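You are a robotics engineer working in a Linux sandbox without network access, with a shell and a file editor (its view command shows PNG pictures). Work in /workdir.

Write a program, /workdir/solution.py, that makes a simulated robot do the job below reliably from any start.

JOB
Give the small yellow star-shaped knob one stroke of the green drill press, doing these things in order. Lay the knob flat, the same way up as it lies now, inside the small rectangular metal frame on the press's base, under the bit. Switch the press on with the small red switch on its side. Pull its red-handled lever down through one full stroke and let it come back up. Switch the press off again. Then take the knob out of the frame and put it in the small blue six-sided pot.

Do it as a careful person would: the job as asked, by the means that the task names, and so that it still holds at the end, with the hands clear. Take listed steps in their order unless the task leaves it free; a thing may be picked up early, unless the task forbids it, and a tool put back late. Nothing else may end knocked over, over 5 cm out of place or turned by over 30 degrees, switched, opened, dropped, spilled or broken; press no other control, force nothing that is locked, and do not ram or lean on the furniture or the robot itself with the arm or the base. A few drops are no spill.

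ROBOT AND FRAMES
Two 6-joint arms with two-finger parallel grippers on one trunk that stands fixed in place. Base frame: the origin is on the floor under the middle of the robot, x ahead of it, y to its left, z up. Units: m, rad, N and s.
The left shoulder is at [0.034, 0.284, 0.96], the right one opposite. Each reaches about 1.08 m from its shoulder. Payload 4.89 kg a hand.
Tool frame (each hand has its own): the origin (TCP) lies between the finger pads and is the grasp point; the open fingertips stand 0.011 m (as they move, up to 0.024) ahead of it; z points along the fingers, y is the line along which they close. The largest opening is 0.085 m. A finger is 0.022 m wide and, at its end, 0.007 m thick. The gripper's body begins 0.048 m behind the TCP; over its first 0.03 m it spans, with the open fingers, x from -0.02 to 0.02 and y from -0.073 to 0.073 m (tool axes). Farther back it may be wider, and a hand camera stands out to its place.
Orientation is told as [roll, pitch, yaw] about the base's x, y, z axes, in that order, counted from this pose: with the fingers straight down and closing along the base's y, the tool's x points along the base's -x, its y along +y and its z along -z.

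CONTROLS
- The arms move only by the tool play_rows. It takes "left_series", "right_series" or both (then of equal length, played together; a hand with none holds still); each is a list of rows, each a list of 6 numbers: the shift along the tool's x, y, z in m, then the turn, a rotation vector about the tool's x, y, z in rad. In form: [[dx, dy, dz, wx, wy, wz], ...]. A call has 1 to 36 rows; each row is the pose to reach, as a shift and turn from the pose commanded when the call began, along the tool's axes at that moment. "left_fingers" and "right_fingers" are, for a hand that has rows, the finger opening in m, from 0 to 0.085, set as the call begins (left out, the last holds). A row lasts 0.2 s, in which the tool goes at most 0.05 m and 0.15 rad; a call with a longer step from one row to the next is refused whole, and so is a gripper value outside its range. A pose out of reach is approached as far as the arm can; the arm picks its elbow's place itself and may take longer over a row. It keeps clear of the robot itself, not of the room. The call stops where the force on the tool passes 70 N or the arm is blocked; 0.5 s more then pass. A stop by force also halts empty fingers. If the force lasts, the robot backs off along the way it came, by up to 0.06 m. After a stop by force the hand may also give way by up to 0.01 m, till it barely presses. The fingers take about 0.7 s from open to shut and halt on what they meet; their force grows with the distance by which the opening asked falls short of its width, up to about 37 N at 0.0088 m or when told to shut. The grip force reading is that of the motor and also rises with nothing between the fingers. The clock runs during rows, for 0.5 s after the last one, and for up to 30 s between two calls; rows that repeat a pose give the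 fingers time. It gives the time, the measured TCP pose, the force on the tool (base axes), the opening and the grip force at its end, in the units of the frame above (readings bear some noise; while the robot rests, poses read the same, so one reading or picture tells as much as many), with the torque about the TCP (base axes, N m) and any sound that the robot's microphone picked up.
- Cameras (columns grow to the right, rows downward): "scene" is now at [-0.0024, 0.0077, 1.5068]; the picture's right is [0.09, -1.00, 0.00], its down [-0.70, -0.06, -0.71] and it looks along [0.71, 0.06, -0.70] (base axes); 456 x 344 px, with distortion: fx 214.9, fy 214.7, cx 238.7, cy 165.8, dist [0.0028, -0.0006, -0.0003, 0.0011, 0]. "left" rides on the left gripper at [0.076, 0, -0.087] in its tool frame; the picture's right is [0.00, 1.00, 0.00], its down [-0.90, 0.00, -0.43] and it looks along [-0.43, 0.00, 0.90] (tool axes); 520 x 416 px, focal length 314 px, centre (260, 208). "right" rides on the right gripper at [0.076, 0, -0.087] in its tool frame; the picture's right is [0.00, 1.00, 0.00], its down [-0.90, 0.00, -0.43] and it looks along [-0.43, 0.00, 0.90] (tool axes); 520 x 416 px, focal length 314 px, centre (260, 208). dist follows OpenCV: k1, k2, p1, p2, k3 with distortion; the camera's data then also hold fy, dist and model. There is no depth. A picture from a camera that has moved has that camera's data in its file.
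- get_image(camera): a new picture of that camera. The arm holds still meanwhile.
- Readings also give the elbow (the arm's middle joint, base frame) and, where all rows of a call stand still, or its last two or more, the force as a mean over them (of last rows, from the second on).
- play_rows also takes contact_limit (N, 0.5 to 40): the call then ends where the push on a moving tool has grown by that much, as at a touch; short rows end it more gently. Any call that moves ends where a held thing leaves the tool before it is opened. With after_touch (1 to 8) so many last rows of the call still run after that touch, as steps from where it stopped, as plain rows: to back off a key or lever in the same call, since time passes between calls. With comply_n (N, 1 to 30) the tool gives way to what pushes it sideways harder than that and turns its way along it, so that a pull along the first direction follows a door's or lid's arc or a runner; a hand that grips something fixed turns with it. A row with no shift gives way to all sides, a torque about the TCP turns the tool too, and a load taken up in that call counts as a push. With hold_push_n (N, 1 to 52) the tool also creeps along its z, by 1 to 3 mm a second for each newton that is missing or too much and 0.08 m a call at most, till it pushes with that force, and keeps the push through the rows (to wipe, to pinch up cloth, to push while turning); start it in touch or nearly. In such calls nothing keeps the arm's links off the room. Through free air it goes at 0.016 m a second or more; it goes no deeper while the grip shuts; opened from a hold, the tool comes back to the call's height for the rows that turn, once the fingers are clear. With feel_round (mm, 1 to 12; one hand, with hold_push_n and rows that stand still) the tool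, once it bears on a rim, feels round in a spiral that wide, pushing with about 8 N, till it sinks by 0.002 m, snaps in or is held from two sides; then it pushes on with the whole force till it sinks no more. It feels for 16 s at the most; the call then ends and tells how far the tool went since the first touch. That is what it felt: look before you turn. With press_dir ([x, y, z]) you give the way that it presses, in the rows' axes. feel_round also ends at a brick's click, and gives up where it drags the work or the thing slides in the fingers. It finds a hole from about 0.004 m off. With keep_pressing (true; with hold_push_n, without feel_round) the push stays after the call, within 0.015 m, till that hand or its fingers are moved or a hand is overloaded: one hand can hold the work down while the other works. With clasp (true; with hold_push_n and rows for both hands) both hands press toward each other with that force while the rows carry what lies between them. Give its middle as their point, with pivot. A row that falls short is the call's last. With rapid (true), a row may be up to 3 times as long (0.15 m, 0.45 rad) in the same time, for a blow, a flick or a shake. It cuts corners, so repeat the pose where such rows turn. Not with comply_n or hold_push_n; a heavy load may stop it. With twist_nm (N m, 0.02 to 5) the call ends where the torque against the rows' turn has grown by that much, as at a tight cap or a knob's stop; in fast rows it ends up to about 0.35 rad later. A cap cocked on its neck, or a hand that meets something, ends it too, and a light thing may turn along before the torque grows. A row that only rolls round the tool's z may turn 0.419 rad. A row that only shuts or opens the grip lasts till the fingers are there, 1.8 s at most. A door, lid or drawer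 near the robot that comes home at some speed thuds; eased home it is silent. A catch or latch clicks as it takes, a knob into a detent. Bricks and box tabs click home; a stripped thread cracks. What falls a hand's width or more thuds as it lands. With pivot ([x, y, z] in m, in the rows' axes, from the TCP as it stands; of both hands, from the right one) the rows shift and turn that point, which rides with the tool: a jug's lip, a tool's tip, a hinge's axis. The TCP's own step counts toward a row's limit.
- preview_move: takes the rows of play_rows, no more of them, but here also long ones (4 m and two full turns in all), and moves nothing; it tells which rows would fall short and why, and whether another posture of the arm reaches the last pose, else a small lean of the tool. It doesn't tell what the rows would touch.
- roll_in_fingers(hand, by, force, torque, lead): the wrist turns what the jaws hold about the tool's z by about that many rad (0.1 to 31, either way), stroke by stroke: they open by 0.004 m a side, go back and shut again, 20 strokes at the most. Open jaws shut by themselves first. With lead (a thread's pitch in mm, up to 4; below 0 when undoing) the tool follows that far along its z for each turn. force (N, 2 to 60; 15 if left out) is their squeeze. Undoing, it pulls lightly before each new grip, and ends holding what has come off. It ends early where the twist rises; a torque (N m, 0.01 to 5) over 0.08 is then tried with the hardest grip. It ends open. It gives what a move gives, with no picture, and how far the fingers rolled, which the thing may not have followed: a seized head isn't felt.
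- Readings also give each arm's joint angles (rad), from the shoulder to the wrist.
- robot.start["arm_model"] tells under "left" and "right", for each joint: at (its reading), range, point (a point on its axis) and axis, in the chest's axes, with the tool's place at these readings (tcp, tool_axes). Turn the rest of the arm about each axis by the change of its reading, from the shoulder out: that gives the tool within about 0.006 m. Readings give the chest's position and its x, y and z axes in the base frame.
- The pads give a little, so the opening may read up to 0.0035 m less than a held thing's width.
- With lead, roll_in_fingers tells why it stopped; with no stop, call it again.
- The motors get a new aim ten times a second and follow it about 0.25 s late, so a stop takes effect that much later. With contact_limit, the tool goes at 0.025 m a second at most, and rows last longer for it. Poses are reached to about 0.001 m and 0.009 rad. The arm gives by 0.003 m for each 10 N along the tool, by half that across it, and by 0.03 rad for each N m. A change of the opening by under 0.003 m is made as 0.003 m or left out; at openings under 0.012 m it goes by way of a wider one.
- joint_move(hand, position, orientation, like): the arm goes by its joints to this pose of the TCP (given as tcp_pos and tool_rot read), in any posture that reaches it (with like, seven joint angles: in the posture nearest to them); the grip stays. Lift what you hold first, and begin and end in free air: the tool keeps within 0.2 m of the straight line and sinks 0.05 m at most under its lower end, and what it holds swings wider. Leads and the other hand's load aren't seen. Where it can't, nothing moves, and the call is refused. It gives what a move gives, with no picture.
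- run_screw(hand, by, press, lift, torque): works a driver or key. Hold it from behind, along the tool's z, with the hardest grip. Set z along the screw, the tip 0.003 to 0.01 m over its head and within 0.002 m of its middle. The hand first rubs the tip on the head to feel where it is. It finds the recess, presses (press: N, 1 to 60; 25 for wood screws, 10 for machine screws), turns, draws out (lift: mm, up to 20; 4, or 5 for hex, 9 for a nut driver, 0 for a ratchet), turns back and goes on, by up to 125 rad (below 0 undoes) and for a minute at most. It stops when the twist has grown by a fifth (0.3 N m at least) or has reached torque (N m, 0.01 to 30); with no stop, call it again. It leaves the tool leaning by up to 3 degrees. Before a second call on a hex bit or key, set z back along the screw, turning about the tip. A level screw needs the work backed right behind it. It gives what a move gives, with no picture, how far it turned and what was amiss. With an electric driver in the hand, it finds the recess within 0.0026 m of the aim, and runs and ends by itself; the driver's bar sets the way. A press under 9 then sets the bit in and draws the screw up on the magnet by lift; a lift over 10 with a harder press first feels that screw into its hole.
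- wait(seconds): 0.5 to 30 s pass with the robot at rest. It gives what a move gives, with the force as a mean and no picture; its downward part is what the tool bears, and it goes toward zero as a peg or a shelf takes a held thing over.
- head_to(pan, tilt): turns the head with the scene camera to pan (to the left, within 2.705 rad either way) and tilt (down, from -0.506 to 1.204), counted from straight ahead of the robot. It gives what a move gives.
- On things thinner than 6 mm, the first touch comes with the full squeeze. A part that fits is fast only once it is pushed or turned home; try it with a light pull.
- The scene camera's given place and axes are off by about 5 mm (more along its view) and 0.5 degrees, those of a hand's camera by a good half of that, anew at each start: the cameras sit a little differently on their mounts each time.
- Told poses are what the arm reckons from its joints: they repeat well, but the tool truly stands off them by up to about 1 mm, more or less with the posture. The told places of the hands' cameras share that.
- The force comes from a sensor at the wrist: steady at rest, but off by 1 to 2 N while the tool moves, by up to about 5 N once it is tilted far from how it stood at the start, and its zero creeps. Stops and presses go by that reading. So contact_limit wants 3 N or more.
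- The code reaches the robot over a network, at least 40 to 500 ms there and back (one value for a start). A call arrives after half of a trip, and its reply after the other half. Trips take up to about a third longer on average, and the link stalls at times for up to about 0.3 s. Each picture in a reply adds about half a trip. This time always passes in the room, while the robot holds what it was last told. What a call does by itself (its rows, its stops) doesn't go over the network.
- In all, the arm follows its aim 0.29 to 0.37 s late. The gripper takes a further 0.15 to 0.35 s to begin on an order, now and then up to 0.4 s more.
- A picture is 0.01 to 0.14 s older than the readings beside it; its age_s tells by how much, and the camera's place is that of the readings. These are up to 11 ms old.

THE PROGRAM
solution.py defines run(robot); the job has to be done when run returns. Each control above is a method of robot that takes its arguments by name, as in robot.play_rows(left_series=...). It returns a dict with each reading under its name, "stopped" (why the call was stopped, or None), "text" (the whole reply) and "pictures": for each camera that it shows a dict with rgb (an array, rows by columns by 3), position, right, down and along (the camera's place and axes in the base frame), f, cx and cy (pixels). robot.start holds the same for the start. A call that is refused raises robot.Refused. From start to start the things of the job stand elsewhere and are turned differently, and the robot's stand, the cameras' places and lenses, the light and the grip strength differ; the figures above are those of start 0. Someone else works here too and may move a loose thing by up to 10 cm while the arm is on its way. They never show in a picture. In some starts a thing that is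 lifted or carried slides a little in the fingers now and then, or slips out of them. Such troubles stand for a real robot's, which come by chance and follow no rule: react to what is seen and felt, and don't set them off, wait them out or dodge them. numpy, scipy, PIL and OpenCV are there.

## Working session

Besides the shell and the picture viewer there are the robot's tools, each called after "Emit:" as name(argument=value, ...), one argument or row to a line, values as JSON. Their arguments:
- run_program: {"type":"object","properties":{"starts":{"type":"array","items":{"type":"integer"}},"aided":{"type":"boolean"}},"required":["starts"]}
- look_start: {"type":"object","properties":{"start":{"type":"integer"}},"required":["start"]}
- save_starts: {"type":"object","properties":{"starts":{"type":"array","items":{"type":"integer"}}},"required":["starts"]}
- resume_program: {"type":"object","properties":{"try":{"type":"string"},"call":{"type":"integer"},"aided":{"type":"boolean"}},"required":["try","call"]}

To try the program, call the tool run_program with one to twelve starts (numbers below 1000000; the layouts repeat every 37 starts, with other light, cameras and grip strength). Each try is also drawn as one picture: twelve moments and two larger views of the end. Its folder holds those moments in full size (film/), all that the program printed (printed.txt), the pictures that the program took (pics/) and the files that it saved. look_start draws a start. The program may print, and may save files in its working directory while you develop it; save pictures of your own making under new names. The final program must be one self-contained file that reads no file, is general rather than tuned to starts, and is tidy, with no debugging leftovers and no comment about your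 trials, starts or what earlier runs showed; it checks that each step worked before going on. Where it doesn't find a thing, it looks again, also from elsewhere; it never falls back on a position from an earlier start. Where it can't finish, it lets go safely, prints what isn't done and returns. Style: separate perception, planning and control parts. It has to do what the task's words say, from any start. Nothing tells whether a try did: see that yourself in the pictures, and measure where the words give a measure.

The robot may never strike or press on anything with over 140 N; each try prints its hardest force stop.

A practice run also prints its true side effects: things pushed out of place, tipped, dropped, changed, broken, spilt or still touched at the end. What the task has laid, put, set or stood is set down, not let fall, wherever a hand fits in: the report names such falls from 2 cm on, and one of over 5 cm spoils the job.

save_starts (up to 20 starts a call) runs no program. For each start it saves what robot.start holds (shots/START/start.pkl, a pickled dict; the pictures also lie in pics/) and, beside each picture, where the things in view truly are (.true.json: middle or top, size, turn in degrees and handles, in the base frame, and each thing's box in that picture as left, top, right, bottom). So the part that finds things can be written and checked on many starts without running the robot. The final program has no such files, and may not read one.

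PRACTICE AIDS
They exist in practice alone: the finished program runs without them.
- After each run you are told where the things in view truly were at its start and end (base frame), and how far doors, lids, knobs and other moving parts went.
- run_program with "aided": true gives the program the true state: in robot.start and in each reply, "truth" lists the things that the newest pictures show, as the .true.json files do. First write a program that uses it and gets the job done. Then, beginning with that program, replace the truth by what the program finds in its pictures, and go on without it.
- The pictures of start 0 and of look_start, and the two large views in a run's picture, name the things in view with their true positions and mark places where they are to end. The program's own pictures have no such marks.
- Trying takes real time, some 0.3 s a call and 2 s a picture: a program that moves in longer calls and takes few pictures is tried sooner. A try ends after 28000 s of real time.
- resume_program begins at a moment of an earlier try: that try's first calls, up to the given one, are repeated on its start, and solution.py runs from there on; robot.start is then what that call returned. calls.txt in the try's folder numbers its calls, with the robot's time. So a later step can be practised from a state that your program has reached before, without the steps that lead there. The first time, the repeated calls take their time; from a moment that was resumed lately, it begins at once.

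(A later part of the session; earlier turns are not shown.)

```bash
cd /workdir; ls; cat dev/inject.py; cat dev/build.py; wc -l src/*.py; cat runs/020_start9052/log.txt | head -80
```

```text
dev
pics
runs
shots
solution.py
src
start0


# ---- fault injection (development only) ----
_MODE = "@MODE@"
_plain_run = run


def run(robot):
    rng = np.random.default_rng(int(1e4 * abs(robot.start["left_tcp_pos"][0] + robot.start["right_tcp_pos"][2])))
    count = collections.Counter()

    def displaced(job, place, radius):
        for _ in range(200):
            a, d = rng.uniform(0, 2 * np.pi), rng.uniform(0.03, 0.1)
            new = shifted(place, d * np.array([np.cos(a), np.sin(a), 0]))
            ball = np.array([(*(new[:3, 3] + 0.01 * Z), radius)])
            x = to_inner(job.rig.press, new[:3, 3])
            if job.rig.workspace.gaps(ball, ("bench",))[0] > 0.02 and -0.15 < x[0] < 0.16 and -0.28 < x[1] < 0.21:
                debug("INJECT moved", to_inner(job.rig.press, place[:3, 3]), "believed", x)
                return new
        return place

    if "move" in _MODE:
        locate, hover = Job.locate, Job.hover_over_pot

        def false_locate(self, thing, arm):
            found = locate(self, thing, arm)
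            count[thing] += 1
            if thing is Knob and count[thing] == 1:
                del self.places[Knob]
                found = self.places[Knob] = displaced(self, found, Knob.RADIUS)
            return found

        def false_hover(self, arm):
            count["hover"] += 1
            if count["hover"] == 1:
                self.places[Pot] = displaced(self, self.places.pop(Pot), Pot.RADIUS)
            return hover(self, arm)
        Job.locate, Job.hover_over_pot = false_locate, false_hover
    if "drop" in _MODE:
        follow = Arm.follow

        def dropping(self, path, *a, **k):
            if self.held is not None:
                phase = "pot" if _D.get("step", "").startswith("put") else "frame"
                count[phase] += 1
                if count[phase] == 1:
                    part = rng.uniform(0.05, 1.0)
                    if "edge" in _MODE:
                        k = to_inner(_D["rig"].press, (np.array(path) @ self.held)[:, :3, 3])
                        beside = np.maximum(np.abs(k[:, 0] - 0.0275) - 0.1005, np.abs(k[:, 1]) - 0.072)
                        part = (np.abs(beside - rng.uniform(0.0, 0.015)).argmin() + 1.01) / len(path)
                    follow(self, path[:max(2, int(part * len(path)))], *a, **k)
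                    debug("INJECT drop at", part, to_inner(_D["rig"].press, (self.pose @ self.held)[:3, 3]))
                    held, self.held = self.held, None
                    self.play([self.aim] * 3, 0.022)
                    self.held = held
                    return self.play([self.aim] * 4, 0.0)
            return follow(self, path, *a, **k)
        Arm.follow = dropping
    _plain_run(robot)
"""build.py [final]: concatenates src into solution.py; the final build drops the development hooks."""
import glob,sys,re
text=''.join(open(f).read() for f in sorted(glob.glob('/workdir/src/[a-z]_*.py')))
if sys.argv[1:]==['final']:
    text=''.join(l for l in text.splitlines(True) if not re.match(r'\s*debug\w*\(',l))
    assert 'debug' not in text
else:
    text+=open('/workdir/dev/hooks.py').read()
    if sys.argv[1:]: text+=open('/workdir/dev/inject.py').read().replace('@MODE@',sys.argv[1])
text=re.sub(r'\n{4,}','\n\n\n',text)
compile(text,'solution.py','exec')
open('/workdir/solution.py','w').write(text); print(text.count('\n'),'lines')
  178 src/a_head.py
  129 src/b_shapes.py
  454 src/c_percept.py
   76 src/d_kin.py
  264 src/e_plan.py
  299 src/f_moves.py
  229 src/g_control.py
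  347 src/h_job.py
 1976 total
[  0.0 v1] STEP lay the knob in the frame
[  0.0 v1] FAIL left 1 [ 0.122 -0.29   1.728  1.438  1.571  0.122] [ 0.1235 -0.2895  1.7278  1.4382  1.5708  0.1235] [[ 0.04   -0.0252]]
[  0.0 v1]       0.0 [-2.1047 -0.6162  2.2248  1.6086  1.5708 -1.3193] [[0.04 0.04]]
PRINT Setback: there is no free way for the left arm.
[  0.0 v1] FAIL left 1 [ 0.122 -0.29   1.728  1.438  1.571  0.122] [ 0.1235 -0.2895  1.7278  1.4382  1.5708  0.1235] [[ 0.04   -0.0252]]
[  0.0 v1]       0.0 [-2.1047 -0.6162  2.2248  1.6086  1.5708 -1.3193] [[0.04 0.04]]
PRINT Setback: there is no free way for the left arm.
[ 20.0 v2] noticed pot 0.9695 0.0122
[ 20.0 v2] survey 1 mount [-0.   0.7 -1.  -4.4  0.7  0.6] press [0.6126 0.0053 0.76  ] 44.95 
[ 24.4 v3] noticed pot 0.9025 0.0026
[ 24.4 v3] survey 2 mount [-0.3 -1.2 -3.2 -2.2 -0.7  0.7] press [0.6108 0.0022 0.7599] 44.77 
[ 28.7 v4] survey 3 mount [-0.3 -2.1 -2.6 -4.9 -0.7  0.6] press [0.6107 0.0023 0.7599] 44.82 
[ 33.5 v5] survey 4 mount [-0.4 -2.  -2.2 -4.7  1.   0.5] press [0.6108 0.0027 0.76  ] 44.9 
[ 37.3 v6] seen knob 0.92 [  97.3 -240.   -19.4] -21.6
[ 37.3 v6] pick right 0.0698 0.0
[ 41.2 v7] still there knob 0.9456 0.0002 1.0
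[ 47.2 v7] gripped 0.0152
```

```bash
cd /workdir; cat src/a_head.py src/b_shapes.py src/d_kin.py src/e_plan.py
```

```text
"""One stroke of the drill press on the star knob, then the knob into the pot.

The file has five parts: geometry and the shapes of the things, perception,
planning, control, and the job itself. Poses are 4 x 4 matrices in the robot's
base frame unless a name says otherwise. The press's own frame has its origin
on the base plate in the middle of the metal frame, x toward the column, y to
the switch's side and z up.
"""
import collections
import contextlib
import itertools

import cv2
import numpy as np
from scipy.ndimage import map_coordinates
from scipy.optimize import least_squares, minimize
from scipy.spatial.transform import Rotation

# =============================================================================
# Geometry
# =============================================================================

X, Y, Z = np.eye(3)
FINGERS_DOWN = np.diag([-1.0, 1.0, -1.0])
rad = np.radians


class Setback(Exception):
    """Something went otherwise than planned; the step may be tried again."""


class Unfinished(Exception):
    """A step of the job could not be done."""


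def unit(vector):
    vector = np.asarray(vector, float)
    return vector / np.linalg.norm(vector, axis=-1, keepdims=True)


def wrap(angle, period=2 * np.pi):
    return (angle + period / 2) % period - period / 2


def turn(axis, angle):
    """Rotation matrix about an axis; a stack of them for an array of angles."""
    return Rotation.from_rotvec(np.multiply.outer(angle, axis)).as_matrix()


def pose(position=(0, 0, 0), rotation=np.eye(3)):
    matrix = np.eye(4)
    matrix[:3, :3] = rotation
    matrix[:3, 3] = position
    return matrix


def nudge(change):
    """The pose of a shift and a rotation vector, given as six numbers."""
    return pose(change[:3], Rotation.from_rotvec(change[3:]).as_matrix())


def inverse(frame):
    return pose(-frame[:3, :3].T @ frame[:3, 3], frame[:3, :3].T)


def offset(start, end):
    """Shift and rotation vector from one pose to another, in the first one's axes."""
    step = inverse(start) @ end
    return np.r_[step[:3, 3], Rotation.from_matrix(step[:3, :3]).as_rotvec()]


def to_outer(frame, points):
    return np.asarray(points) @ frame[:3, :3].T + frame[:3, 3]


def to_inner(frame, points):
    return (np.asarray(points) - frame[:3, 3]) @ frame[:3, :3]


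def placed(frames, spheres):
    """Spheres (x, y, z, radius) of a frame in the outer one; a set for each of a stack of frames."""
    centres = spheres[:, :3] @ np.swapaxes(frames[..., :3, :3], -1, -2) + frames[..., None, :3, 3]
    return np.concatenate([centres, np.broadcast_to(spheres[:, 3:], centres[..., :1].shape)], -1)


def underside(spheres):
    return (spheres[:, 2] - spheres[:, 3]).min()


def level_pose(x, y, z, angle):
    return pose((x, y, z), turn(Z, angle))


def shifted(frame, shift):
    return pose(frame[:3, 3] + shift, frame[:3, :3])


def heading(frame):
    return np.arctan2(frame[1, 0], frame[0, 0])


def unspun(frame):
    """The frame with the same origin and z axis that is turned least from upright."""
    return pose(frame[:3, 3], turn(unit(np.cross(Z, frame[:3, 2]) + 1e-9 * X), np.arccos(min(frame[2, 2], 1.0))))


def apart(first, second):
    """How far apart two poses are, seen from above."""
    return np.linalg.norm(first[:2, 3] - second[:2, 3])


def interpolate(poses, step, angle_step):
    """Poses along straight lines through the given ones, no farther apart than the steps."""
    path = [poses[0]]
    for start, end in zip(poses[:-1], poses[1:]):
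        change = offset(start, end)
        size = max(np.linalg.norm(change[:3]) / step, np.linalg.norm(change[3:]) / angle_step)
        count = max(1, int(np.ceil(size)))
        parts = np.outer(np.arange(1, count + 1) / count, change)
        steps = np.tile(np.eye(4), (count, 1, 1))
        steps[:, :3, 3] = parts[:, :3]
        steps[:, :3, :3] = Rotation.from_rotvec(parts[:, 3:]).as_matrix()
        path.extend(start @ steps)


class Box:
    def __init__(self, low, high):
        self.middle = (np.array(high) + low) / 2
        self.half = (np.array(high) - low) / 2

    def distance(self, points):
        over = np.abs(points - self.middle) - self.half
        return np.linalg.norm(np.maximum(over, 0), axis=-1) + np.minimum(over.max(-1), 0)

    def corners(self):
        """Points that span the box as it is made, with rounded edges."""
        inset = 0.45 * self.half.min() * (1 - np.eye(3))
        signs = np.array(list(itertools.product((-1, 1), repeat=3)))
        return (self.middle + signs[:, None] * (self.half - inset)).reshape(-1, 3)


class Cylinder:
    def __init__(self, start, end, radius):
        span = np.array(end, float) - start
        self.middle = start + span / 2
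        self.axis = unit(span)
        self.half = np.linalg.norm(span) / 2
        self.radius = radius

    def distance(self, points):
        relative = points - self.middle
        along = relative @ self.axis
        radial = np.sqrt(np.maximum((relative ** 2).sum(-1) - along ** 2, 0)) - self.radius
        return extruded(radial, np.abs(along) - self.half)

    def corners(self):
        side = unit(np.cross(self.axis, Y + 0.1 * X))
        ring = self.radius * turn(self.axis, np.arange(12) * np.pi / 6) @ side
        return np.vstack([self.middle + end * self.half * self.axis + ring for end in (-1, 1)])


class Wall:
    """Everything behind a plane whose normal points into the room."""

    def __init__(self, point, normal):
        self.point = np.array(point)
        self.normal = unit(normal)

    def distance(self, points):
        return (points - self.point) @ self.normal


def extruded(across, along):
    """Signed distance to a prism, from the distances to its outline and to its ends."""
    outside = np.hypot(np.maximum(across, 0), np.maximum(along, 0))
    return outside + np.minimum(np.maximum(across, along), 0)



# =============================================================================
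# Shapes of the things (m)
# =============================================================================

PLATE_HEIGHT, PLATE_THICKNESS = 0.76, 0.02
FRAME_INSIDE = np.array([0.031, 0.021])
FRAME_WALL = 0.005
WINDOW_MIDDLE, WINDOW_HALF = np.array([-0.0524, 0, 0.0005]), np.array([0.0082, 0.0272])
BIT_RADIUS = 0.002
LEVER_PIVOT = np.array([0.045, -0.05, 0.175])
LEVER_REST, LEVER_STROKE = rad(30), rad(78)
HANDLE_SPAN, HANDLE_RADIUS = (0.15, 0.21), 0.013
SWITCH_OFF = np.array([0.082, 0.039, 0.175])
SWITCH_HALF = np.array([0.0035, 0.007, 0.006])
SWITCH_TRAVEL = 0.014

PRESS_GREEN = {
    "plate": Box((-0.073, -0.072, -PLATE_THICKNESS), (0.128, 0.072, 0.0)),
    "quill guide": Box((-0.018, -0.018, 0.15), (0.026, 0.018, 0.19)),
    "gear case": Box((0.026, -0.032, 0.145), (0.118, 0.032, 0.205)),
    "motor": Cylinder((0.08, 0, 0.205), (0.08, 0, 0.3), 0.035),
    "hood": Box((-0.033, -0.033, 0.296), (0.13, 0.033, 0.345)),
}
PRESS_METAL = {
    "column": Cylinder((0.093, 0, 0), (0.093, 0, 0.15), 0.016),
    "bit": Cylinder((0, 0, 0.064), (0, 0, 0.088), BIT_RADIUS),
    "chuck": Cylinder((0, 0, 0.087), (0, 0, 0.113), 0.011),
    "quill": Cylinder((0, 0, 0.113), (0, 0, 0.3), 0.0125),
    "lever hub": Cylinder(LEVER_PIVOT - 0.011 * Y, LEVER_PIVOT + 0.02 * Y, 0.013),
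}


def lever_frame(angle):
    """The lever in the press's frame, pulled by an angle: z along it, x against the pull."""
    return pose(LEVER_PIVOT, turn(Y, -LEVER_REST - angle))


def lever_part(span, radius):
    return Cylinder(*to_outer(lever_frame(0.0), np.outer(span, Z)), radius)


ROD, HANDLE = lever_part((0, HANDLE_SPAN[0]), 0.006), lever_part(HANDLE_SPAN, HANDLE_RADIUS)


def polar(points):
    return np.hypot(points[..., 0], points[..., 1]), np.arctan2(points[..., 1], points[..., 0])


class Knob:
    """A five-pointed star with a hub on top. Its frame: under the star's middle, x along a point."""

    NAME, COLOUR, PERIOD = "knob", "yellow", 2 * np.pi / 5
    RADIUS, HEIGHT, MIDDLE, WIDTH = 0.0206, 0.024, 0.008, 0.033
    STAR_HEIGHT, HUB_RADIUS = 0.0115, 0.008

    @staticmethod
    def star_radius(angle):
        return 0.018 + 0.0026 * np.cos(5 * angle)

    @classmethod
    def distance(cls, points):
        radius, angle = polar(points)
        height = points[..., 2]
        star = extruded(radius - cls.star_radius(angle), np.maximum(-height, height - cls.STAR_HEIGHT))
        return np.minimum(star, extruded(radius - cls.HUB_RADIUS, np.maximum(-height, height - cls.HEIGHT)))

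    @classmethod
    def rim(cls):
        """Points round the star's lower edge."""
        angles = np.arange(60) * np.pi / 30
        return turn(Z, angles)[:, :, 0] * cls.star_radius(angles)[:, None]

    @classmethod
    def spheres(cls):
        radius = cls.STAR_HEIGHT / 2
        ring = [(*(unit(point) * (np.linalg.norm(point) - radius) + radius * Z), radius) for point in cls.rim()[::6]]
        return np.array(ring + [(0, 0, cls.HEIGHT - cls.HUB_RADIUS, cls.HUB_RADIUS)])


class Pot:
    """A six-sided pot that widens upward. Its frame: under its middle, x toward a corner."""

    NAME, COLOUR, PERIOD = "pot", "blue", np.pi / 3
    RADIUS, HEIGHT, MIDDLE, WIDTH = 0.036, 0.056, 0.03, 0.07
    FOOT, MOUTH, WALL, FLOOR = 0.0213, 0.0312, 0.002, 0.007

    @classmethod
    def beyond_wall(cls, points):
        radius, angle = polar(points)
        across = radius * np.cos(wrap(angle - cls.PERIOD / 2, cls.PERIOD))
        return across - cls.FOOT - (cls.MOUTH - cls.FOOT) * np.clip(points[..., 2] / cls.HEIGHT, 0, 1)

    @classmethod
    def distance(cls, points):
        height = points[..., 2]
        return extruded(cls.beyond_wall(points), np.maximum(-height, height - cls.HEIGHT))

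    @classmethod
    def wall_distance(cls, points):
        across = np.abs(cls.beyond_wall(points) + cls.WALL / 2) - cls.WALL / 2
        return extruded(across, points[..., 2] - cls.HEIGHT)


FINGER_HALF_WIDTH = 0.011
CAMERA_MOUNT = pose((0.076, 0, -0.087), turn(Y, -0.4445) @ turn(Z, np.pi / 2))


def fingertip(gap):
    """How far the fingertips stand ahead of the TCP at an opening."""
    return np.sqrt(0.0575 ** 2 - (gap / 2 - 0.0055) ** 2) - 0.033


def hand_spheres(gap, held=None):
    """Spheres (x, y, z, radius) in the tool's frame that cover the hand and a knob held at a pose in it."""
    tip, half = fingertip(gap), gap / 2
    finger = [(x, half + 0.0035, tip - back, 0.0045)
              for x in (-0.007, 0, 0.007) for back in (0.004, 0.012, 0.021, 0.032)]
    finger += [(0, half + 0.008, tip - back, 0.007) for back in (0.012, 0.023, 0.034)]
    finger += [(x, half + 0.01, tip - 0.048, 0.008) for x in (-0.012, 0.012)]
    finger += [(x, 0.6 * half + 0.012, tip - 0.062, 0.009) for x in (-0.011, 0.011)]
    finger += [(0, half + 0.022, tip - 0.053, 0.014), (0, half / 2 + 0.041, -0.05, 0.016),
               (0, 0.052 + 0.15 * half, -0.07, 0.017), (0, 0.022, -0.068, 0.022), (0, 0.025, -0.092, 0.021),
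               (-0.044, 0.008, -0.097, 0.013), (-0.044, 0.008, -0.115, 0.013)]
    body = [(0, 0, -0.068, 0.022), (0, 0, -0.122, 0.041), (0, 0, -0.15, 0.041),
            (0.054, 0, -0.12, 0.012), (0.081, 0, -0.102, 0.019)]
    spheres = np.array(finger + [(x, -y, z, r) for x, y, z, r in finger] + body)
    return spheres if held is None else np.vstack([placed(held, Knob.spheres()), spheres])

# =============================================================================
# Planning
# =============================================================================

JOINTS = [0, 1, 3, 4, 5, 6]


class Kinematics:
    """One arm, elbow up and wrist unflipped. The left arm is the right one's mirror image."""

    def __init__(self, start, side):
        model = start["arm_model"][side]
        points, axes = np.array(model["point"]), np.array(model["axis"])
        self.mirror = np.array([1.0, -1.0 if side == "left" else 1.0, 1.0])
        self.base = (points[0] + start["chest position"]) * self.mirror

        def link(a, b):
            return np.linalg.norm(np.cross(points[b] - points[a], axes[a]))

        self.upper_arm, self.forearm = link(1, 3), link(3, 4)
        self.wrist = abs((points[6] - points[5]) @ axes[5])
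        self.sideways = abs((points[5] - points[0]) @ axes[1])
        self.tool = abs((np.array(model["tcp"]) - points[5]) @ axes[6])
        limits = np.array(model["range"])[JOINTS]
        self.low, self.high = limits[:, 0] + 0.08, limits[:, 1] - 0.08
        self.low[2], self.low[4], self.high[4] = 0.35, 0.35, np.pi - 0.35

    def mirrored(self, rotations):
        return rotations * self.mirror * self.mirror[:, None]

    def chain(self, joints):
        """Shoulder, elbow, wrist points, the arm plane's normal and tool poses for rows of joints."""
        q = np.atleast_2d(joints).T
        swing = turn(Z, q[0])
        out, side = swing[:, :, 0], swing[:, :, 1]
        elbow = self.base + self.upper_arm * (np.sin(q[1])[:, None] * out + np.outer(np.cos(q[1]), Z))
        bend = q[1] + q[2]
        wrist1 = elbow + self.forearm * (np.sin(bend)[:, None] * out + np.outer(np.cos(bend), Z))
        pitch = swing @ turn(Y, bend - q[3])
        wrist2 = wrist1 + self.sideways * side
        wrist3 = wrist2 + self.wrist * pitch[:, :, 0]
        rotation = pitch @ turn(X, np.pi / 2 - q[4]) @ turn(Z, -q[5]) @ FINGERS_DOWN
        tools = np.tile(np.eye(4), (len(out), 1, 1))
        tools[:, :3, :3] = self.mirrored(rotation)
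        tools[:, :3, 3] = (wrist3 + self.tool * rotation[:, :, 2]) * self.mirror
        shoulder = np.broadcast_to(self.base, elbow.shape)
        return [v * self.mirror for v in (shoulder, elbow, wrist1, wrist2, wrist3, side)] + [tools]

    def tool_poses(self, joints):
        return self.chain(joints)[-1]

    def joints_for(self, poses, slack=0.0):
        """Joint angles for a stack of tool poses; NaN where there are none."""
        rotation = self.mirrored(poses[:, :3, :3])
        centre = poses[:, :3, 3] * self.mirror - self.tool * rotation[:, :, 2] - self.base
        radius = np.maximum(np.hypot(centre[:, 0], centre[:, 1]), self.sideways)
        q1 = np.arctan2(centre[:, 1], centre[:, 0]) - np.arcsin(self.sideways / radius)
        rest = turn(Z, -q1) @ rotation @ FINGERS_DOWN
        pitch = np.arctan2(rest[:, 0, 2], rest[:, 2, 2])
        q5 = np.pi / 2 + np.arcsin(np.clip(rest[:, 1, 2], -1, 1))
        q6 = np.arctan2(-rest[:, 1, 0], rest[:, 1, 1])
        out = np.sqrt(radius ** 2 - self.sideways ** 2) - self.wrist * np.cos(pitch)
        up = centre[:, 2] + self.wrist * np.sin(pitch)
        a, b = self.upper_arm, self.forearm
        q3 = np.arccos(np.clip((out ** 2 + up ** 2 - a ** 2 - b ** 2) / (2 * a * b), -1, 1))
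        q2 = np.arctan2(out, up) - np.arctan2(b * np.sin(q3), a + b * np.cos(q3))
        middle = (self.low[3] + self.high[3]) / 2
        joints = np.stack([q1, q2, q3, wrap(q2 + q3 - pitch - middle) + middle, q5, q6], 1)
        joints[(self.spare(joints) < -slack) | (radius < 1.5 * self.sideways)] = np.nan
        return joints

    def spare(self, joints):
        """How far each row of joint angles stays inside the limits."""
        return np.minimum(joints - self.low, self.high - joints).min(-1)



def spheres_along(start, end, count, radius):
    parts = np.linspace(0, 1, count)[None, :, None]
    centres = start[:, None] * (1 - parts) + end[:, None] * parts
    return np.concatenate([centres, np.full(centres.shape[:2] + (1,), radius)], -1)


class Body:
    """The spheres of one arm for rows of joint angles; the links' ones include a margin."""

    def __init__(self, kinematics, joints, hand):
        shoulder, elbow, wrist1, wrist2, wrist3, side, tools = kinematics.chain(joints)
        inner, along = 0.138 * side, tools[:, :3, 2]
        self.upper = np.hstack([
            spheres_along(shoulder + inner, elbow + inner, 7, 0.068),
            spheres_along(shoulder, shoulder - 0.1 * Z, 2, 0.07),
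            spheres_along(elbow + 0.02 * side, elbow + 0.15 * side, 3, 0.068)])
        self.lower = np.hstack([
            spheres_along(0.85 * elbow + 0.15 * wrist1, wrist1, 7, 0.052),
            spheres_along(wrist1 - 0.018 * side, wrist2, 5, 0.05),
            spheres_along(wrist2 + 0.12 * (wrist2 - wrist3), wrist3, 4, 0.05),
            spheres_along(wrist3 - 0.018 * along, wrist3 + 0.075 * along, 4, 0.05)])
        self.hand = placed(tools, hand)
        self.hand_hull = placed(tools, np.array([(0, 0, -0.015, 0.075), (0, 0, -0.09, 0.075),
                                                 (0.081, 0, -0.102, 0.029)]))

    def coarse(self):
        return np.hstack([self.upper, self.lower, self.hand_hull])


def sphere_gaps(first, second):
    """Least gap between two sets of spheres, for each row."""
    a, b = first[..., :3], second[..., :3]
    squares = (a ** 2).sum(-1)[:, :, None] + (b ** 2).sum(-1)[:, None] - 2 * a @ b.transpose(0, 2, 1)
    gaps = np.sqrt(np.maximum(squares, 0)) - first[:, :, None, 3] - second[:, None, :, 3]
    return gaps.min((1, 2))


def shape_gaps(shape, spheres):
    """Least gap between a shape and a set of spheres, for each row."""
    return (shape.distance(spheres[..., :3]) - spheres[..., 3]).min(-1)


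class Workspace:
    """What the arms must keep off: the press, the loose things, the room round them, the robot."""

    ROOMY = 0.06
    TRUNK = [Box((-0.13, -0.57, 0.0), (0.185, 0.57, 0.8)),
             Cylinder((-0.045, 0, 0.8), (-0.045, 0, 1.45), 0.035),
             Box((-0.14, -0.09, 1.42), (0.05, 0.09, 1.64))]
    SURROUNDINGS = {
        "bench": Box((-0.19, -3.0, -0.8), (0.6, 0.25, -PLATE_THICKNESS)),
        "back of the bench": Box((0.23, -3.0, -0.1), (0.6, 0.25, 0.06)),
        "machines to the right": Box((-0.06, -3.0, -0.1), (0.6, -0.308, 0.09)),
        "tall parts to the right": Box((0.03, -3.0, -0.1), (0.6, -0.32, 0.2)),
        "shelves to the left": Box((0.18, 0.32, -0.8), (0.6, 3.0, 0.27)),
        "wall": Wall((0.47, 0, 0), -X),
        "roof slope": Wall((0.5, 0, 0.4), (-0.615, 0, -0.789)),
    }
    PRESS_PARTS = dict(PRESS_GREEN, **PRESS_METAL, rod=ROD, handle=HANDLE,
                       switch=Box(SWITCH_OFF - SWITCH_HALF - SWITCH_TRAVEL * X, SWITCH_OFF + SWITCH_HALF))
    PRESS_HULL = Box((-0.17, -0.07, -PLATE_THICKNESS), (0.13, 0.07, 0.37))

    def __init__(self, press, doubt):
        self.press, self.doubt = press, doubt
        self.places = {}

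    def shapes(self):
        loose = {thing.NAME: Cylinder(*to_outer(inverse(self.press) @ place, [0 * Z, thing.HEIGHT * Z]), thing.RADIUS)
                 for thing, place in self.places.items()}
        return {**self.SURROUNDINGS, **loose}

    def gaps(self, spheres, ignore=()):
        """Gap between each sphere and the nearest thing, at most ROOMY."""
        points, radii = to_inner(self.press, spheres[..., :3]), spheres[..., 3]
        nearest = np.min([shape.distance(points) for name, shape in self.shapes().items() if name not in ignore], 0)
        close = self.PRESS_HULL.distance(points) < radii + self.ROOMY
        near_press = points[close]
        parts = [shape.distance(near_press) for name, shape in self.PRESS_PARTS.items() if name not in ignore]
        nearest[close] = np.minimum(nearest[close], np.min(parts, 0))
        return np.minimum(nearest - radii, self.ROOMY) - self.doubt

    def carrying_risk(self, points):
        """How risky it is to have the knob's foot at each point.

        If it slips out, it tumbles farther from high up and near edges. Low near the pot, it may meet that
        if it has been moved.
        """
        flat, height = to_inner(self.press, points) * (1, 1, 0), points[..., 2] - self.press[2, 3]
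        plate, bench = PRESS_GREEN["plate"], self.SURROUNDINGS["bench"]
        beside = (np.abs(flat - plate.middle) - plate.half)[..., :2].max(-1)
        fall = height + PLATE_THICKNESS * (beside > -0.01)
        to_pot = np.inf
        if Pot in self.places:
            to_pot = polar(points - self.places[Pot][:3, 3])[0] - Pot.RADIUS - Knob.RADIUS
        edges = np.exp(-((beside - 0.003) / 0.017) ** 2) + (to_pot < 0)
        brink = shortfall(flat[..., 0] - (bench.middle - bench.half)[0], 0.12)
        exposed = (beside > 0) & (fall < Pot.HEIGHT + 0.01) & (to_pot < 0.1)
        return fall / 0.04 * (1 + 4 * edges + 12 * brink) + 2.5 * exposed

    def clearance(self, body, ignore=(), other=None):
        """Least gaps round the hand and round the arm, for each row; only the hand may ignore things."""
        outer = np.hstack([body.lower, body.hand_hull])
        arm = [self.gaps(np.hstack([body.upper, body.lower])).min(1),
               *(shape_gaps(shape, outer) for shape in self.TRUNK),
               *(shape_gaps(shape, body.upper) for shape in self.TRUNK[1:]),
               sphere_gaps(outer[:, 7:], body.upper[:, :9]),
               sphere_gaps(body.hand_hull, body.lower[:, :7]) + 0.01]
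        if other is not None:
            arm.append(sphere_gaps(body.coarse(), other.coarse()) - 0.02)
        return np.array([self.gaps(body.hand, ignore).min(1), np.min(arm, 0)])


def shortfall(value, wanted):
    return np.clip(1 - value / wanted, 0, 1) ** 2


def cheapest_chain(costs, steps):
    """The least sum of the costs of one option a stage and of the steps between them, and those options."""
    totals, choices = costs[0], []
    for cost, step in zip(costs[1:], steps):
        through = step + totals
        choices.append(through.argmin(1))
        totals = through.min(1) + cost
    chain = [totals.argmin()]
    for choice in reversed(choices):
        chain.insert(0, choice[chain[0]])
    return totals.min(), chain


class Planner:
    """Rates poses and finds paths for one arm, clear of the workspace and of the other arm."""

    MARGIN = 0.02
    WEIGHTS = np.array([0.7, 0.7, 0.5, 0.3, 0.3, 0.12])
    BOWS = sorted(itertools.product((0, -0.05, -0.12, -0.22), (0, -0.08, 0.08), (0, 0.04, 0.1, 0.2)),
                  key=np.linalg.norm)
    LANES = np.array(list(itertools.product(np.arange(-12, 13) * 0.012, (0.018, 0.03, 0.042, 0.054, 0.07, 0.09))))

    def __init__(self, kinematics, workspace):
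        self.kinematics, self.workspace = kinematics, workspace
        self.other = None
        self.random = np.random.default_rng(0)

    def clearance(self, joints, hand, ignore=()):
        return self.workspace.clearance(Body(self.kinematics, joints, hand), ignore, self.other)

    def costs(self, pose_lists, hand, ignore=(), need=0.002, wanted=0.015):
        """How tight each list of poses is; infinite if it is out of reach or a gap is under the need."""
        poses = np.array(pose_lists)
        joints = self.kinematics.joints_for(poses.reshape(-1, 4, 4)).reshape(*poses.shape[:2], 6)
        usable = np.abs(np.diff(joints, axis=1, prepend=joints[:, :1])).max((1, 2)) < 0.9
        costs = np.full(len(poses), np.inf)
        if usable.any():
            gaps = self.clearance(joints[usable].reshape(-1, 6), hand, ignore)
            hand_gap, arm_gap = gaps.reshape(2, usable.sum(), -1).min(2)
            spare = self.kinematics.spare(joints[usable]).min(1)
            tightness = 3 * shortfall(hand_gap, wanted) + 4 * shortfall(arm_gap, 0.035) + 2 * shortfall(spare, 0.3)
            costs[usable] = np.where((hand_gap > need) & (arm_gap > 0.003), tightness, np.inf)
        return costs

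    def passable(self, poses, hand, ignore=(), need=0.001):
        """Whether the straight lines through poses are free."""
        return np.isfinite(self.costs([interpolate(poses, 0.006, 0.06)], hand, ignore, need)[0])

    def effort(self, first, second):
        return np.linalg.norm((first - second) * self.WEIGHTS, axis=-1)

    def line(self, first, second):
        count = int(self.effort(first, second) / 0.012) + 2
        return np.linspace(first, second, count)

    def low_way(self, start, goal, hand, held):
        """Tool poses that carry the knob from one low pose to another at the least risk, or None."""
        line = interpolate(np.array([start, start, goal, goal]) @ held, 0.015, 0.1)
        aside = unit(np.cross(Z, line[-1, :3, 3] - line[0, :3, 3] + 1e-9 * X))
        knobs = np.repeat(line[:, None], len(self.LANES), 1)
        knobs[1:-1, :, :3, 3] += np.outer(self.LANES[:, 0], aside)
        knobs[1:-1, :, 2, 3] = self.workspace.press[2, 3] + self.LANES[:, 1]
        points, tools = knobs[..., :3, 3], knobs @ inverse(held)
        tightness = self.costs(tools.reshape(-1, 1, 4, 4), hand, need=0.006, wanted=0.02).reshape(len(line), -1)
        tightness[[0, -1]] = 0.0
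        lengths = np.linalg.norm(points[1:, :, None] - points[:-1, None], axis=-1)
        risks = self.workspace.carrying_risk(points) + 1.0
        steps = np.where(lengths < 0.04, lengths / 0.03 * (risks[1:, :, None] + risks[:-1, None]), np.inf)
        total, chain = cheapest_chain(tightness, steps)
        way = tools[np.arange(len(line)), chain]
        way[1:-1, :3, 3] = (way[:-2, :3, 3] + 2 * way[1:-1, :3, 3] + way[2:, :3, 3]) / 4
        return list(way[1:]) if np.isfinite(total) and self.passable(way, hand, need=0.004) else None

    def transit(self, start, goal, hand):
        """Tool poses along a free way from joint angles to a tool pose, or None."""
        ends = np.array([start, self.kinematics.joints_for(goal[None], 0.03)[0]])
        if np.isnan(ends).any():
            return None
        at_ends = self.clearance(ends, hand).min(0) - 0.002

        def free(joints):
            reached = self.kinematics.joints_for(self.kinematics.tool_poses(joints), 0.04)
            eased = at_ends + 0.1 * self.effort(joints[:, None], ends)
            enough = self.clearance(joints, hand).min(0) >= np.minimum(self.MARGIN, eased.min(1))
            return enough & (np.abs(reached - joints).max(1) < 0.01)

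        way = self.bowed(ends, free)
        if way is None:
            way = self.roundabout(ends, free)
        return None if way is None else [*self.kinematics.tool_poses(way[1:-1]), goal]

    def bowed(self, ends, free):
        """Joint angles along the straight line between the ends, or along the least bow that is free."""
        straight = interpolate(self.kinematics.tool_poses(ends), 0.012, 0.06)
        swell = np.sin(np.linspace(0, np.pi, len(straight)))
        for bow in self.BOWS if len(straight) > 6 else self.BOWS[:1]:
            poses = straight.copy()
            poses[:, :3, 3] += np.outer(swell, self.workspace.press[:3, :3] @ bow)
            way = self.kinematics.joints_for(poses, 0.04)
            if np.abs(np.diff(way, axis=0)).max() < 0.15 and free(way[::5]).all() and free(way).all():
                return way
        return None

    def roundabout(self, ends, free):
        """Joint angles along a way of straight lines in joint space."""
        def joined(first, second):
            return free(self.line(first, second)).all()

        corners = list(ends) if joined(*ends) else self.search(*ends, free)
        if corners is None:
            return None
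        for _ in range(60):
            corners = self.shortened(corners, joined)
        return np.vstack([self.line(a, b) for a, b in zip(corners[:-1], corners[1:])])

    def search(self, start, goal, free):
        """Grow a tree from each end until the two meet."""
        low = np.maximum(np.minimum(start, goal) - 0.7, self.kinematics.low)
        high = np.minimum(np.maximum(start, goal) + 0.7, self.kinematics.high)

        def grow(tree, target, reach):
            branch = min(tree, key=lambda b: self.effort(b[-1], target))
            way = self.line(branch[-1], target)[:reach]
            good = int(np.argmin(np.r_[free(way), False]))
            if good > 2 or good == len(way):
                tree.append(branch + [way[good - 1]])
                return tree[-1]
            return branch

        trees = [[start]], [[goal]]
        for attempt in range(500):
            tip = grow(trees[attempt % 2], self.random.uniform(low, high), 20)
            met = grow(trees[1 - attempt % 2], tip[-1], None)
            if np.allclose(met[-1], tip[-1]):
                return (met + tip[-2::-1]) if attempt % 2 else (tip + met[-2::-1])
        return None

    def shortened(self, corners, joined):
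        """Try to cut across between two random places of a path."""
        if len(corners) < 3:
            return corners
        i, j = np.sort(self.random.choice(len(corners) - 1, 2, replace=False))
        if joined(corners[i], corners[j + 1]):
            return corners[:i + 1] + corners[j + 1:]
        a, b = (corners[k] + self.random.random() * (corners[k + 1] - corners[k]) for k in (i, j))
        return corners[:i + 1] + [a, b] + corners[j + 1:] if joined(a, b) else corners
```

```bash
cd /workdir; cat src/g_control.py; cat dev/hooks.py
```

```text
# =============================================================================
# Control
# =============================================================================

SIDES = ("right", "left")
ROWS_PER_CALL = 36
POSE_SCATTER = (0.0017, 0.01)
BRISK, STEADY, SLOW, CAREFUL, CREEP = (0.045, 0.135), (0.02, 0.08), (0.006, 0.04), (0.003, 0.04), (0.001, 0.02)


def paced(path, pace):
    """Rows along a path of close poses, with a soft start and end; a pace is a row's shift and turn."""
    shifts = np.linalg.norm(np.diff(path[:, :3, 3], axis=0), axis=1)
    turns = Rotation.from_matrix(path[:-1, :3, :3].transpose(0, 2, 1) @ path[1:, :3, :3]).magnitude()
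    length = np.r_[0, np.cumsum(np.maximum(shifts / pace[0], turns / pace[1]) + 1e-9)]
    count = int(np.ceil(length[-1] + 1.0))
    speeds = np.minimum(1.0, 0.5 * np.minimum(np.arange(1, count + 1), np.arange(count, 0, -1)))
    rows = []
    for reached in np.cumsum(speeds) / speeds.sum() * length[-1]:
        index = min(np.searchsorted(length, reached, "right") - 1, len(path) - 2)
        part = (reached - length[index]) / (length[index + 1] - length[index])
        rows.append(path[index] @ nudge(part * offset(path[index], path[index + 1])))
    return rows


def stopped_at(rows, tool):
    """The pose commanded after a stop: on the rows' line, unless the tool stands turned away from that."""
    path = interpolate(rows, 0.0002, 0.002)
    nearest = path[np.linalg.norm(path[:, :3, 3] - tool[:3, 3], axis=1).argmin()]
    return nearest if np.linalg.norm(offset(nearest, tool)[3:]) < POSE_SCATTER[1] else tool


class Arm:
    """Moves one arm along given poses. It keeps its latest readings and its aim, the pose last commanded."""

    def __init__(self, robot, side):
        self.robot, self.side = robot, side
        self.kinematics = Kinematics(robot.start, side)
        self.held = self.lost_at = None
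        self.read(robot.start)
        self.aim = self.pose

    def read(self, reply):
        def value(name):
            return np.array(reply[f"{self.side}_{name}"], float)

        rotation = Rotation.from_euler("xyz", value("tool_rot")).as_matrix() @ FINGERS_DOWN
        self.pose = pose(value("tcp_pos"), rotation)
        self.joints = value("joint angles")[JOINTS]
        self.force = value("contact_force")
        self.gap = float(value("finger_gap"))
        self.stopped = reply["stopped"]
        debug_reply(self, reply)

    def body(self):
        return Body(self.kinematics, self.joints, hand_spheres(self.gap, self.held))

    def play(self, rows, fingers=None, **options):
        """Play poses as rows. False if the robot stopped on the way."""
        for first in range(0, len(rows), ROWS_PER_CALL):
            part = rows[first:first + ROWS_PER_CALL]
            order = {f"{self.side}_series": [offset(self.aim, row).tolist() for row in part]}
            if fingers is not None:
                order[f"{self.side}_fingers"] = float(fingers)
            try:
                self.read(self.robot.play_rows(**order, **options))
            except self.robot.Refused as refusal:
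                raise Setback(f"a move was refused ({refusal})") from refusal
            debug_aim(self, part[-1])
            self.aim = stopped_at([self.aim, *part], self.pose) if self.stopped else part[-1]
            if self.held is not None and self.gap < HUB_GAP - 0.005:
                self.held, self.lost_at = None, self.pose @ self.held
                raise Setback("the knob slipped out of the fingers")
            if self.stopped:
                return False
        return True

    def follow(self, path, pace=BRISK, fingers=None, **options):
        """Run along a path of close poses without a halt."""
        rows = paced(np.array([self.aim, *path]), pace)
        return self.play(rows + rows[-1:], fingers, **options)

    def go(self, *goals, pace=STEADY, fingers=None, **options):
        """Go to each of the goals in turn, in straight lines."""
        rows = [row for pair in zip([self.aim, *goals], goals) for row in paced(np.array(pair), pace)]
        return self.play(rows + rows[-1:], fingers, **options)

    def settle(self):
        """In free air: make up for what the commanded pose has drifted from the aim. False if that is a lot."""
        goal, error = self.aim, offset(self.aim, self.pose)
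        drift, turned = np.linalg.norm(error[:3]), np.linalg.norm(error[3:]) > POSE_SCATTER[1]
        if turned or drift > POSE_SCATTER[0]:
            self.aim = self.pose if turned else self.aim @ pose(error[:3])
            return drift < 0.02 and self.go(goal, pace=SLOW, contact_limit=8)
        return True

    def shift(self, shift, pace=SLOW, **options):
        return self.go(shifted(self.aim, shift), pace=pace, **options)

    def touch(self, shift, force=4, pace=CREEP):
        """Shift till the hand meets something. False if it met nothing."""
        return not self.shift(shift, pace, contact_limit=force)

    def set_fingers(self, gap):
        self.held = None
        self.play([self.aim] * 5, gap)

    @contextlib.contextmanager
    def leaving_by(self, *way_out):
        """For work in a tight place: whatever happens there, the hand comes out by these poses."""
        try:
            yield
        finally:
            self.go(*way_out)


class Rig:
    """Both arms, their cameras and the map that they move in. One arm works while the other is parked."""

    def __init__(self, robot, press):
        self.robot = robot
        self.workspace = Workspace(press, doubt=0.02)
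        self.survey = Survey(press)
        self.arms = {side: Arm(robot, side) for side in SIDES}
        self.planners = {side: Planner(self.arms[side].kinematics, self.workspace) for side in SIDES}
        self.parks = {side: cheapest(parking(self.planners[side], side)).poses for side in SIDES}
        self.surveyed = set()
        self.latest = None
        for side, other in (SIDES, SIDES[::-1]):
            if self.parks[other] is None:
                raise Unfinished(f"there is no room for the {other} arm to stand by")
            kinematics = self.arms[other].kinematics
            self.planners[side].other = Body(kinematics, kinematics.joints_for(np.array(self.parks[other])),
                                             hand_spheres(VIEW_GAP))

    @property
    def press(self):
        return self.workspace.press

    def other(self, arm):
        return self.arms[SIDES[1 - SIDES.index(arm.side)]]

    def choose(self, plans_for, penalty=lambda side: 0.0):
        """The arm with the best of the plans that a function gives for a planner, and its plans."""
        plans = {side: plans_for(self.planners[side]) for side in SIDES}
        side = min(SIDES, key=lambda side: cheapest(plans[side]).cost + penalty(side))
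        return self.arms[side], plans[side]

    def park(self, arm):
        if np.linalg.norm(offset(arm.aim, self.parks[arm.side][0])) > 0.02:
            planner = self.planners[arm.side]
            parked, planner.other = planner.other, self.other(arm).body()
            try:
                self.move(arm, [Plan(0.0, self.parks[arm.side])], VIEW_GAP)
            finally:
                planner.other = parked

    def travel(self, arm, plans, gap=None):
        """Bring an arm to the first pose of one of the plans, the other arm out of its way; gives that plan's poses."""
        self.park(self.other(arm))
        return self.move(arm, plans, gap)

    def move(self, arm, plans, gap):
        arm.settle()
        gap = gap if arm.held is None else None
        for poses, way in self.routes(arm, plans, hand_spheres(max(gap or 0, arm.gap), arm.held)):
            if way is not None:
                if not (arm.follow(way, BRISK if arm.held is None else STEADY, gap) and arm.settle()):
                    raise Setback(f"the {arm.side} arm was held up on its way")
                return poses
        debug_fail(self, arm, plans)
        raise Setback(f"there is no free way for the {arm.side} arm")

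    def routes(self, arm, plans, hand):
        """Each plan's poses with a way to the first one or None; with the knob in hand, low ways come first."""
        planner = self.planners[arm.side]
        if arm.held is not None:
            yield from ((plan.poses, planner.low_way(arm.aim, plan.poses[0], hand, arm.held)) for plan in plans)
            debug("no low way")
        yield from ((plan.poses, planner.transit(arm.joints, plan.poses[0], hand)) for plan in plans)

    def picture(self, arm):
        picture = self.robot.get_image(camera=arm.side)["pictures"][arm.side]
        self.latest = self.survey.place(View(picture, arm.side, arm.pose, arm.gap))
        self.notice_pot(self.latest, 0.015)
        return self.latest

    def notice_pot(self, view, tolerance):
        """Put the pot right on the map if a view shows it clearly, and farther than a tolerance from its place."""
        places = self.workspace.places
        for seen in find_standing(view, Pot, self.press)[:1]:
            if seen.agreement > CLEAR_AGREEMENT and (Pot not in places or apart(seen.pose, places[Pot]) > tolerance):
                debug("noticed pot", seen.agreement, Pot in places and apart(seen.pose, places[Pot]))
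                places[Pot] = seen.pose

    def scene(self):
        return View(self.robot.get_image(camera="scene")["pictures"]["scene"])

    def look_at(self, arm, target, look):
        """Bring a hand's camera to a good place and take a picture of a target; None if there is no such place."""
        plans = viewpoints(self.planners[arm.side], arm.joints, arm.held, target, look)
        if not plans:
            return None
        self.travel(arm, plans, VIEW_GAP)
        return self.picture(arm)

    def calibrate(self, arm):
        """Measure the press's pose and the mount of an arm's camera, once for each arm."""
        if arm.side in self.surveyed:
            return
        good = 0
        for look in SURVEY_LOOKS:
            view = self.look_at(arm, to_outer(self.press, -0.015 * X), look)
            if view is None:
                continue
            if not self.survey.views:
                self.survey.press = PressFinder(view).refine(self.press)[1]
            if self.survey.add(view):
                good += 1
                self.workspace.press, self.workspace.doubt = self.survey.press, 0.0 if good > 1 else 0.005
                self.notice_pot(view, 0.0)
            debug_survey(self, arm)
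            if good == 4:
                break
        if good < 3:
            raise Setback("the frame on the press's base wasn't seen well enough")
        self.surveyed.add(arm.side)


# ---- development hooks ----
import pickle as _pickle, time as _time
np.set_printoptions(precision=4, suppress=True, linewidth=200)
_D = {"truth": {}, "n": 0, "t": 0.0}
_LOG = None
_KN, _PO = "printed star knob", "printed plant pot"


def debug(*a):
    if a and isinstance(a[0], str) and a[0] == "STEP":
        _D["step"] = a[1]
    print("[%5.1f v%d]" % (_D["t"], _D["n"]), *[np.round(x, 4) if isinstance(x, (float, np.floating)) else x for x in a], flush=True, file=_LOG)


def _absorb(reply):
    for t in reply.get("truth") or []:
        _D["truth"][t["name"]] = t


def debug_start(robot):
    global _LOG, print
    _LOG = open("log.txt", "w")
    plain = print

    def print(*a, **k):
        plain(*a, **k)
        if "file" not in k:
            plain("PRINT", *a, file=_LOG, flush=True)
    _absorb(robot.start)
    _D["real"] = _time.time()
    init = View.__init__

    def keep(self, picture, side=None, tool=None, gap=None):
        init(self, picture, side, tool, gap)
        _D["n"] += 1
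        _D["last"] = dict(pic=picture, side=side, tool=tool, gap=gap, truth=dict(_D["truth"]))
        if "rig" in _D:
            _D["last"].update(press=_D["rig"].press, mounts=_D["rig"].survey.mounts, held=_D["rig"].arms[side].held if side else None,
                              places={k.NAME: v for k, v in _D["rig"].workspace.places.items()})
        _pickle.dump(_D["last"], open("v%02d_%s.pkl" % (_D["n"], side), "wb"))
        _D["v"] = _D["n"]
    View.__init__ = keep
    rig_init = Rig.__init__

    class Spy:
        def __init__(self, robot):
            self._r = robot

        def __getattr__(self, name):
            return getattr(self._r, name)

        def get_image(self, **k):
            r = self._r.get_image(**k)
            _absorb(r)
            return r

    def rig_keep(self, robot, press):
        rig_init(self, Spy(robot), press)
        _D["rig"] = self
    Rig.__init__ = rig_keep


def debug_aim(arm, last):
    e = offset(last, arm.pose)
    if not arm.stopped and (np.linalg.norm(e[:3]) > 0.004 or np.linalg.norm(e[3:]) > 0.015):
        debug("   aim", arm.side, np.round(1000 * e, 1))


def debug_reply(arm, reply):
    _D["t"] = reply.get("time", 0.0)
    extra = [l[:150] for l in reply.get("text", "").split("\n")
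             if not l.startswith(("left", "right", "chest", "head", "time", "truth", "stopped")) and l.strip()]
    if _D["t"] and ((arm.stopped and "as much as was asked" not in arm.stopped) or extra):
        debug("   reply", arm.side, (arm.stopped or "").replace("the force on the tool changed by as much as was asked; the commanded pose now", "touch#").split("#")[0][:130], extra, "gap %.4f" % arm.gap)


def _true_press():
    j = _D["truth"].get("drill press jig")
    return None if j is None else pose(j["top"], turn(Z, rad(j["yaw"] + 90)))


def _true(thing):
    t = _D["truth"].get(_KN if thing is Knob else _PO)
    return None if t is None else (pose([*t["centre"][:2], t["foot_top_z"][0]], turn(Z, rad(t["yaw"] + (0 if thing is Knob else 30)))), t["tilt"])


def debug_survey(rig, arm):
    P = _true_press()
    debug("survey", len(rig.survey.views), "mount", np.round(1000 * rig.survey.mounts[arm.side], 1),
          "press", rig.press[:3, 3], round(np.degrees(heading(rig.press)), 2), "" if P is None else np.round(1000 * offset(P, rig.press)[[0, 1, 2, 5]], 1))


def debug_seen(job, thing, sightings):
    P = job.rig.press
    for s in sightings[:2]:
        out = ["seen", thing.NAME, "%.2f" % s.agreement, np.round(1000 * to_inner(P, s.pose[:3, 3]), 1), round(np.degrees(wrap(heading(s.pose) - heading(P), thing.PERIOD)), 1)]
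        t = _true(thing)
        if t is not None:
            out += ["err", np.round(1000 * (s.pose[:3, 3] - t[0][:3, 3]) @ P[:3, :3], 1), round(np.degrees(wrap(heading(s.pose) - heading(t[0]), thing.PERIOD)), 1), "tilt", t[1]]
        debug(*out)
    if not sightings:
        debug("seen no", thing.NAME)


def debug_held(job, arm):
    t = _true(Knob)
    if t is not None:
        k = arm.pose @ arm.held
        debug("held err", np.round(1000 * (k[:3, 3] - t[0][:3, 3]) @ job.rig.press[:3, :3], 1), round(np.degrees(wrap(heading(k) - heading(t[0]), Knob.PERIOD)), 1), "tilt", t[1], "gap", arm.gap)


def debug_look(job, arm):
    if _D["truth"]:
        job.rig.picture(arm)
        debug("truth", *[(_D["truth"][k]["centre"], _D["truth"][k]["tilt"]) for k in (_KN, _PO) if k in _D["truth"]])


def debug_fail(rig, arm, plans):
    hand = hand_spheres(arm.gap, arm.held)
    pl = rig.planners[arm.side]
    debug("FAIL", arm.side, len(plans), arm.joints, pl.kinematics.joints_for(arm.pose[None], 1.0)[0], pl.clearance(arm.joints[None], hand).T)
    for p in plans:
        q = pl.kinematics.joints_for(p.poses[0][None])
        debug("     ", p.cost, q[0], pl.clearance(q, hand).T)


def debug_truth():
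    if _D["truth"]:
        debug("truth", [(k[12:], t["now"]) for k, t in _D["truth"].items() if "now" in t and k.startswith("drill")])


def debug_fallen(job, seen):
    k = inverse(job.rig.press) @ seen.pose
    debug("fallen %.2f" % seen.agreement, np.round(1000 * k[:3, 3], 1), "tilt %.1f az %.0f" % (np.degrees(np.arccos(min(1, k[2, 2]))), np.degrees(np.arctan2(k[1, 2], k[0, 2]))), "under %.1f" % (1000 * underside(placed(k, Knob.spheres()))))
```

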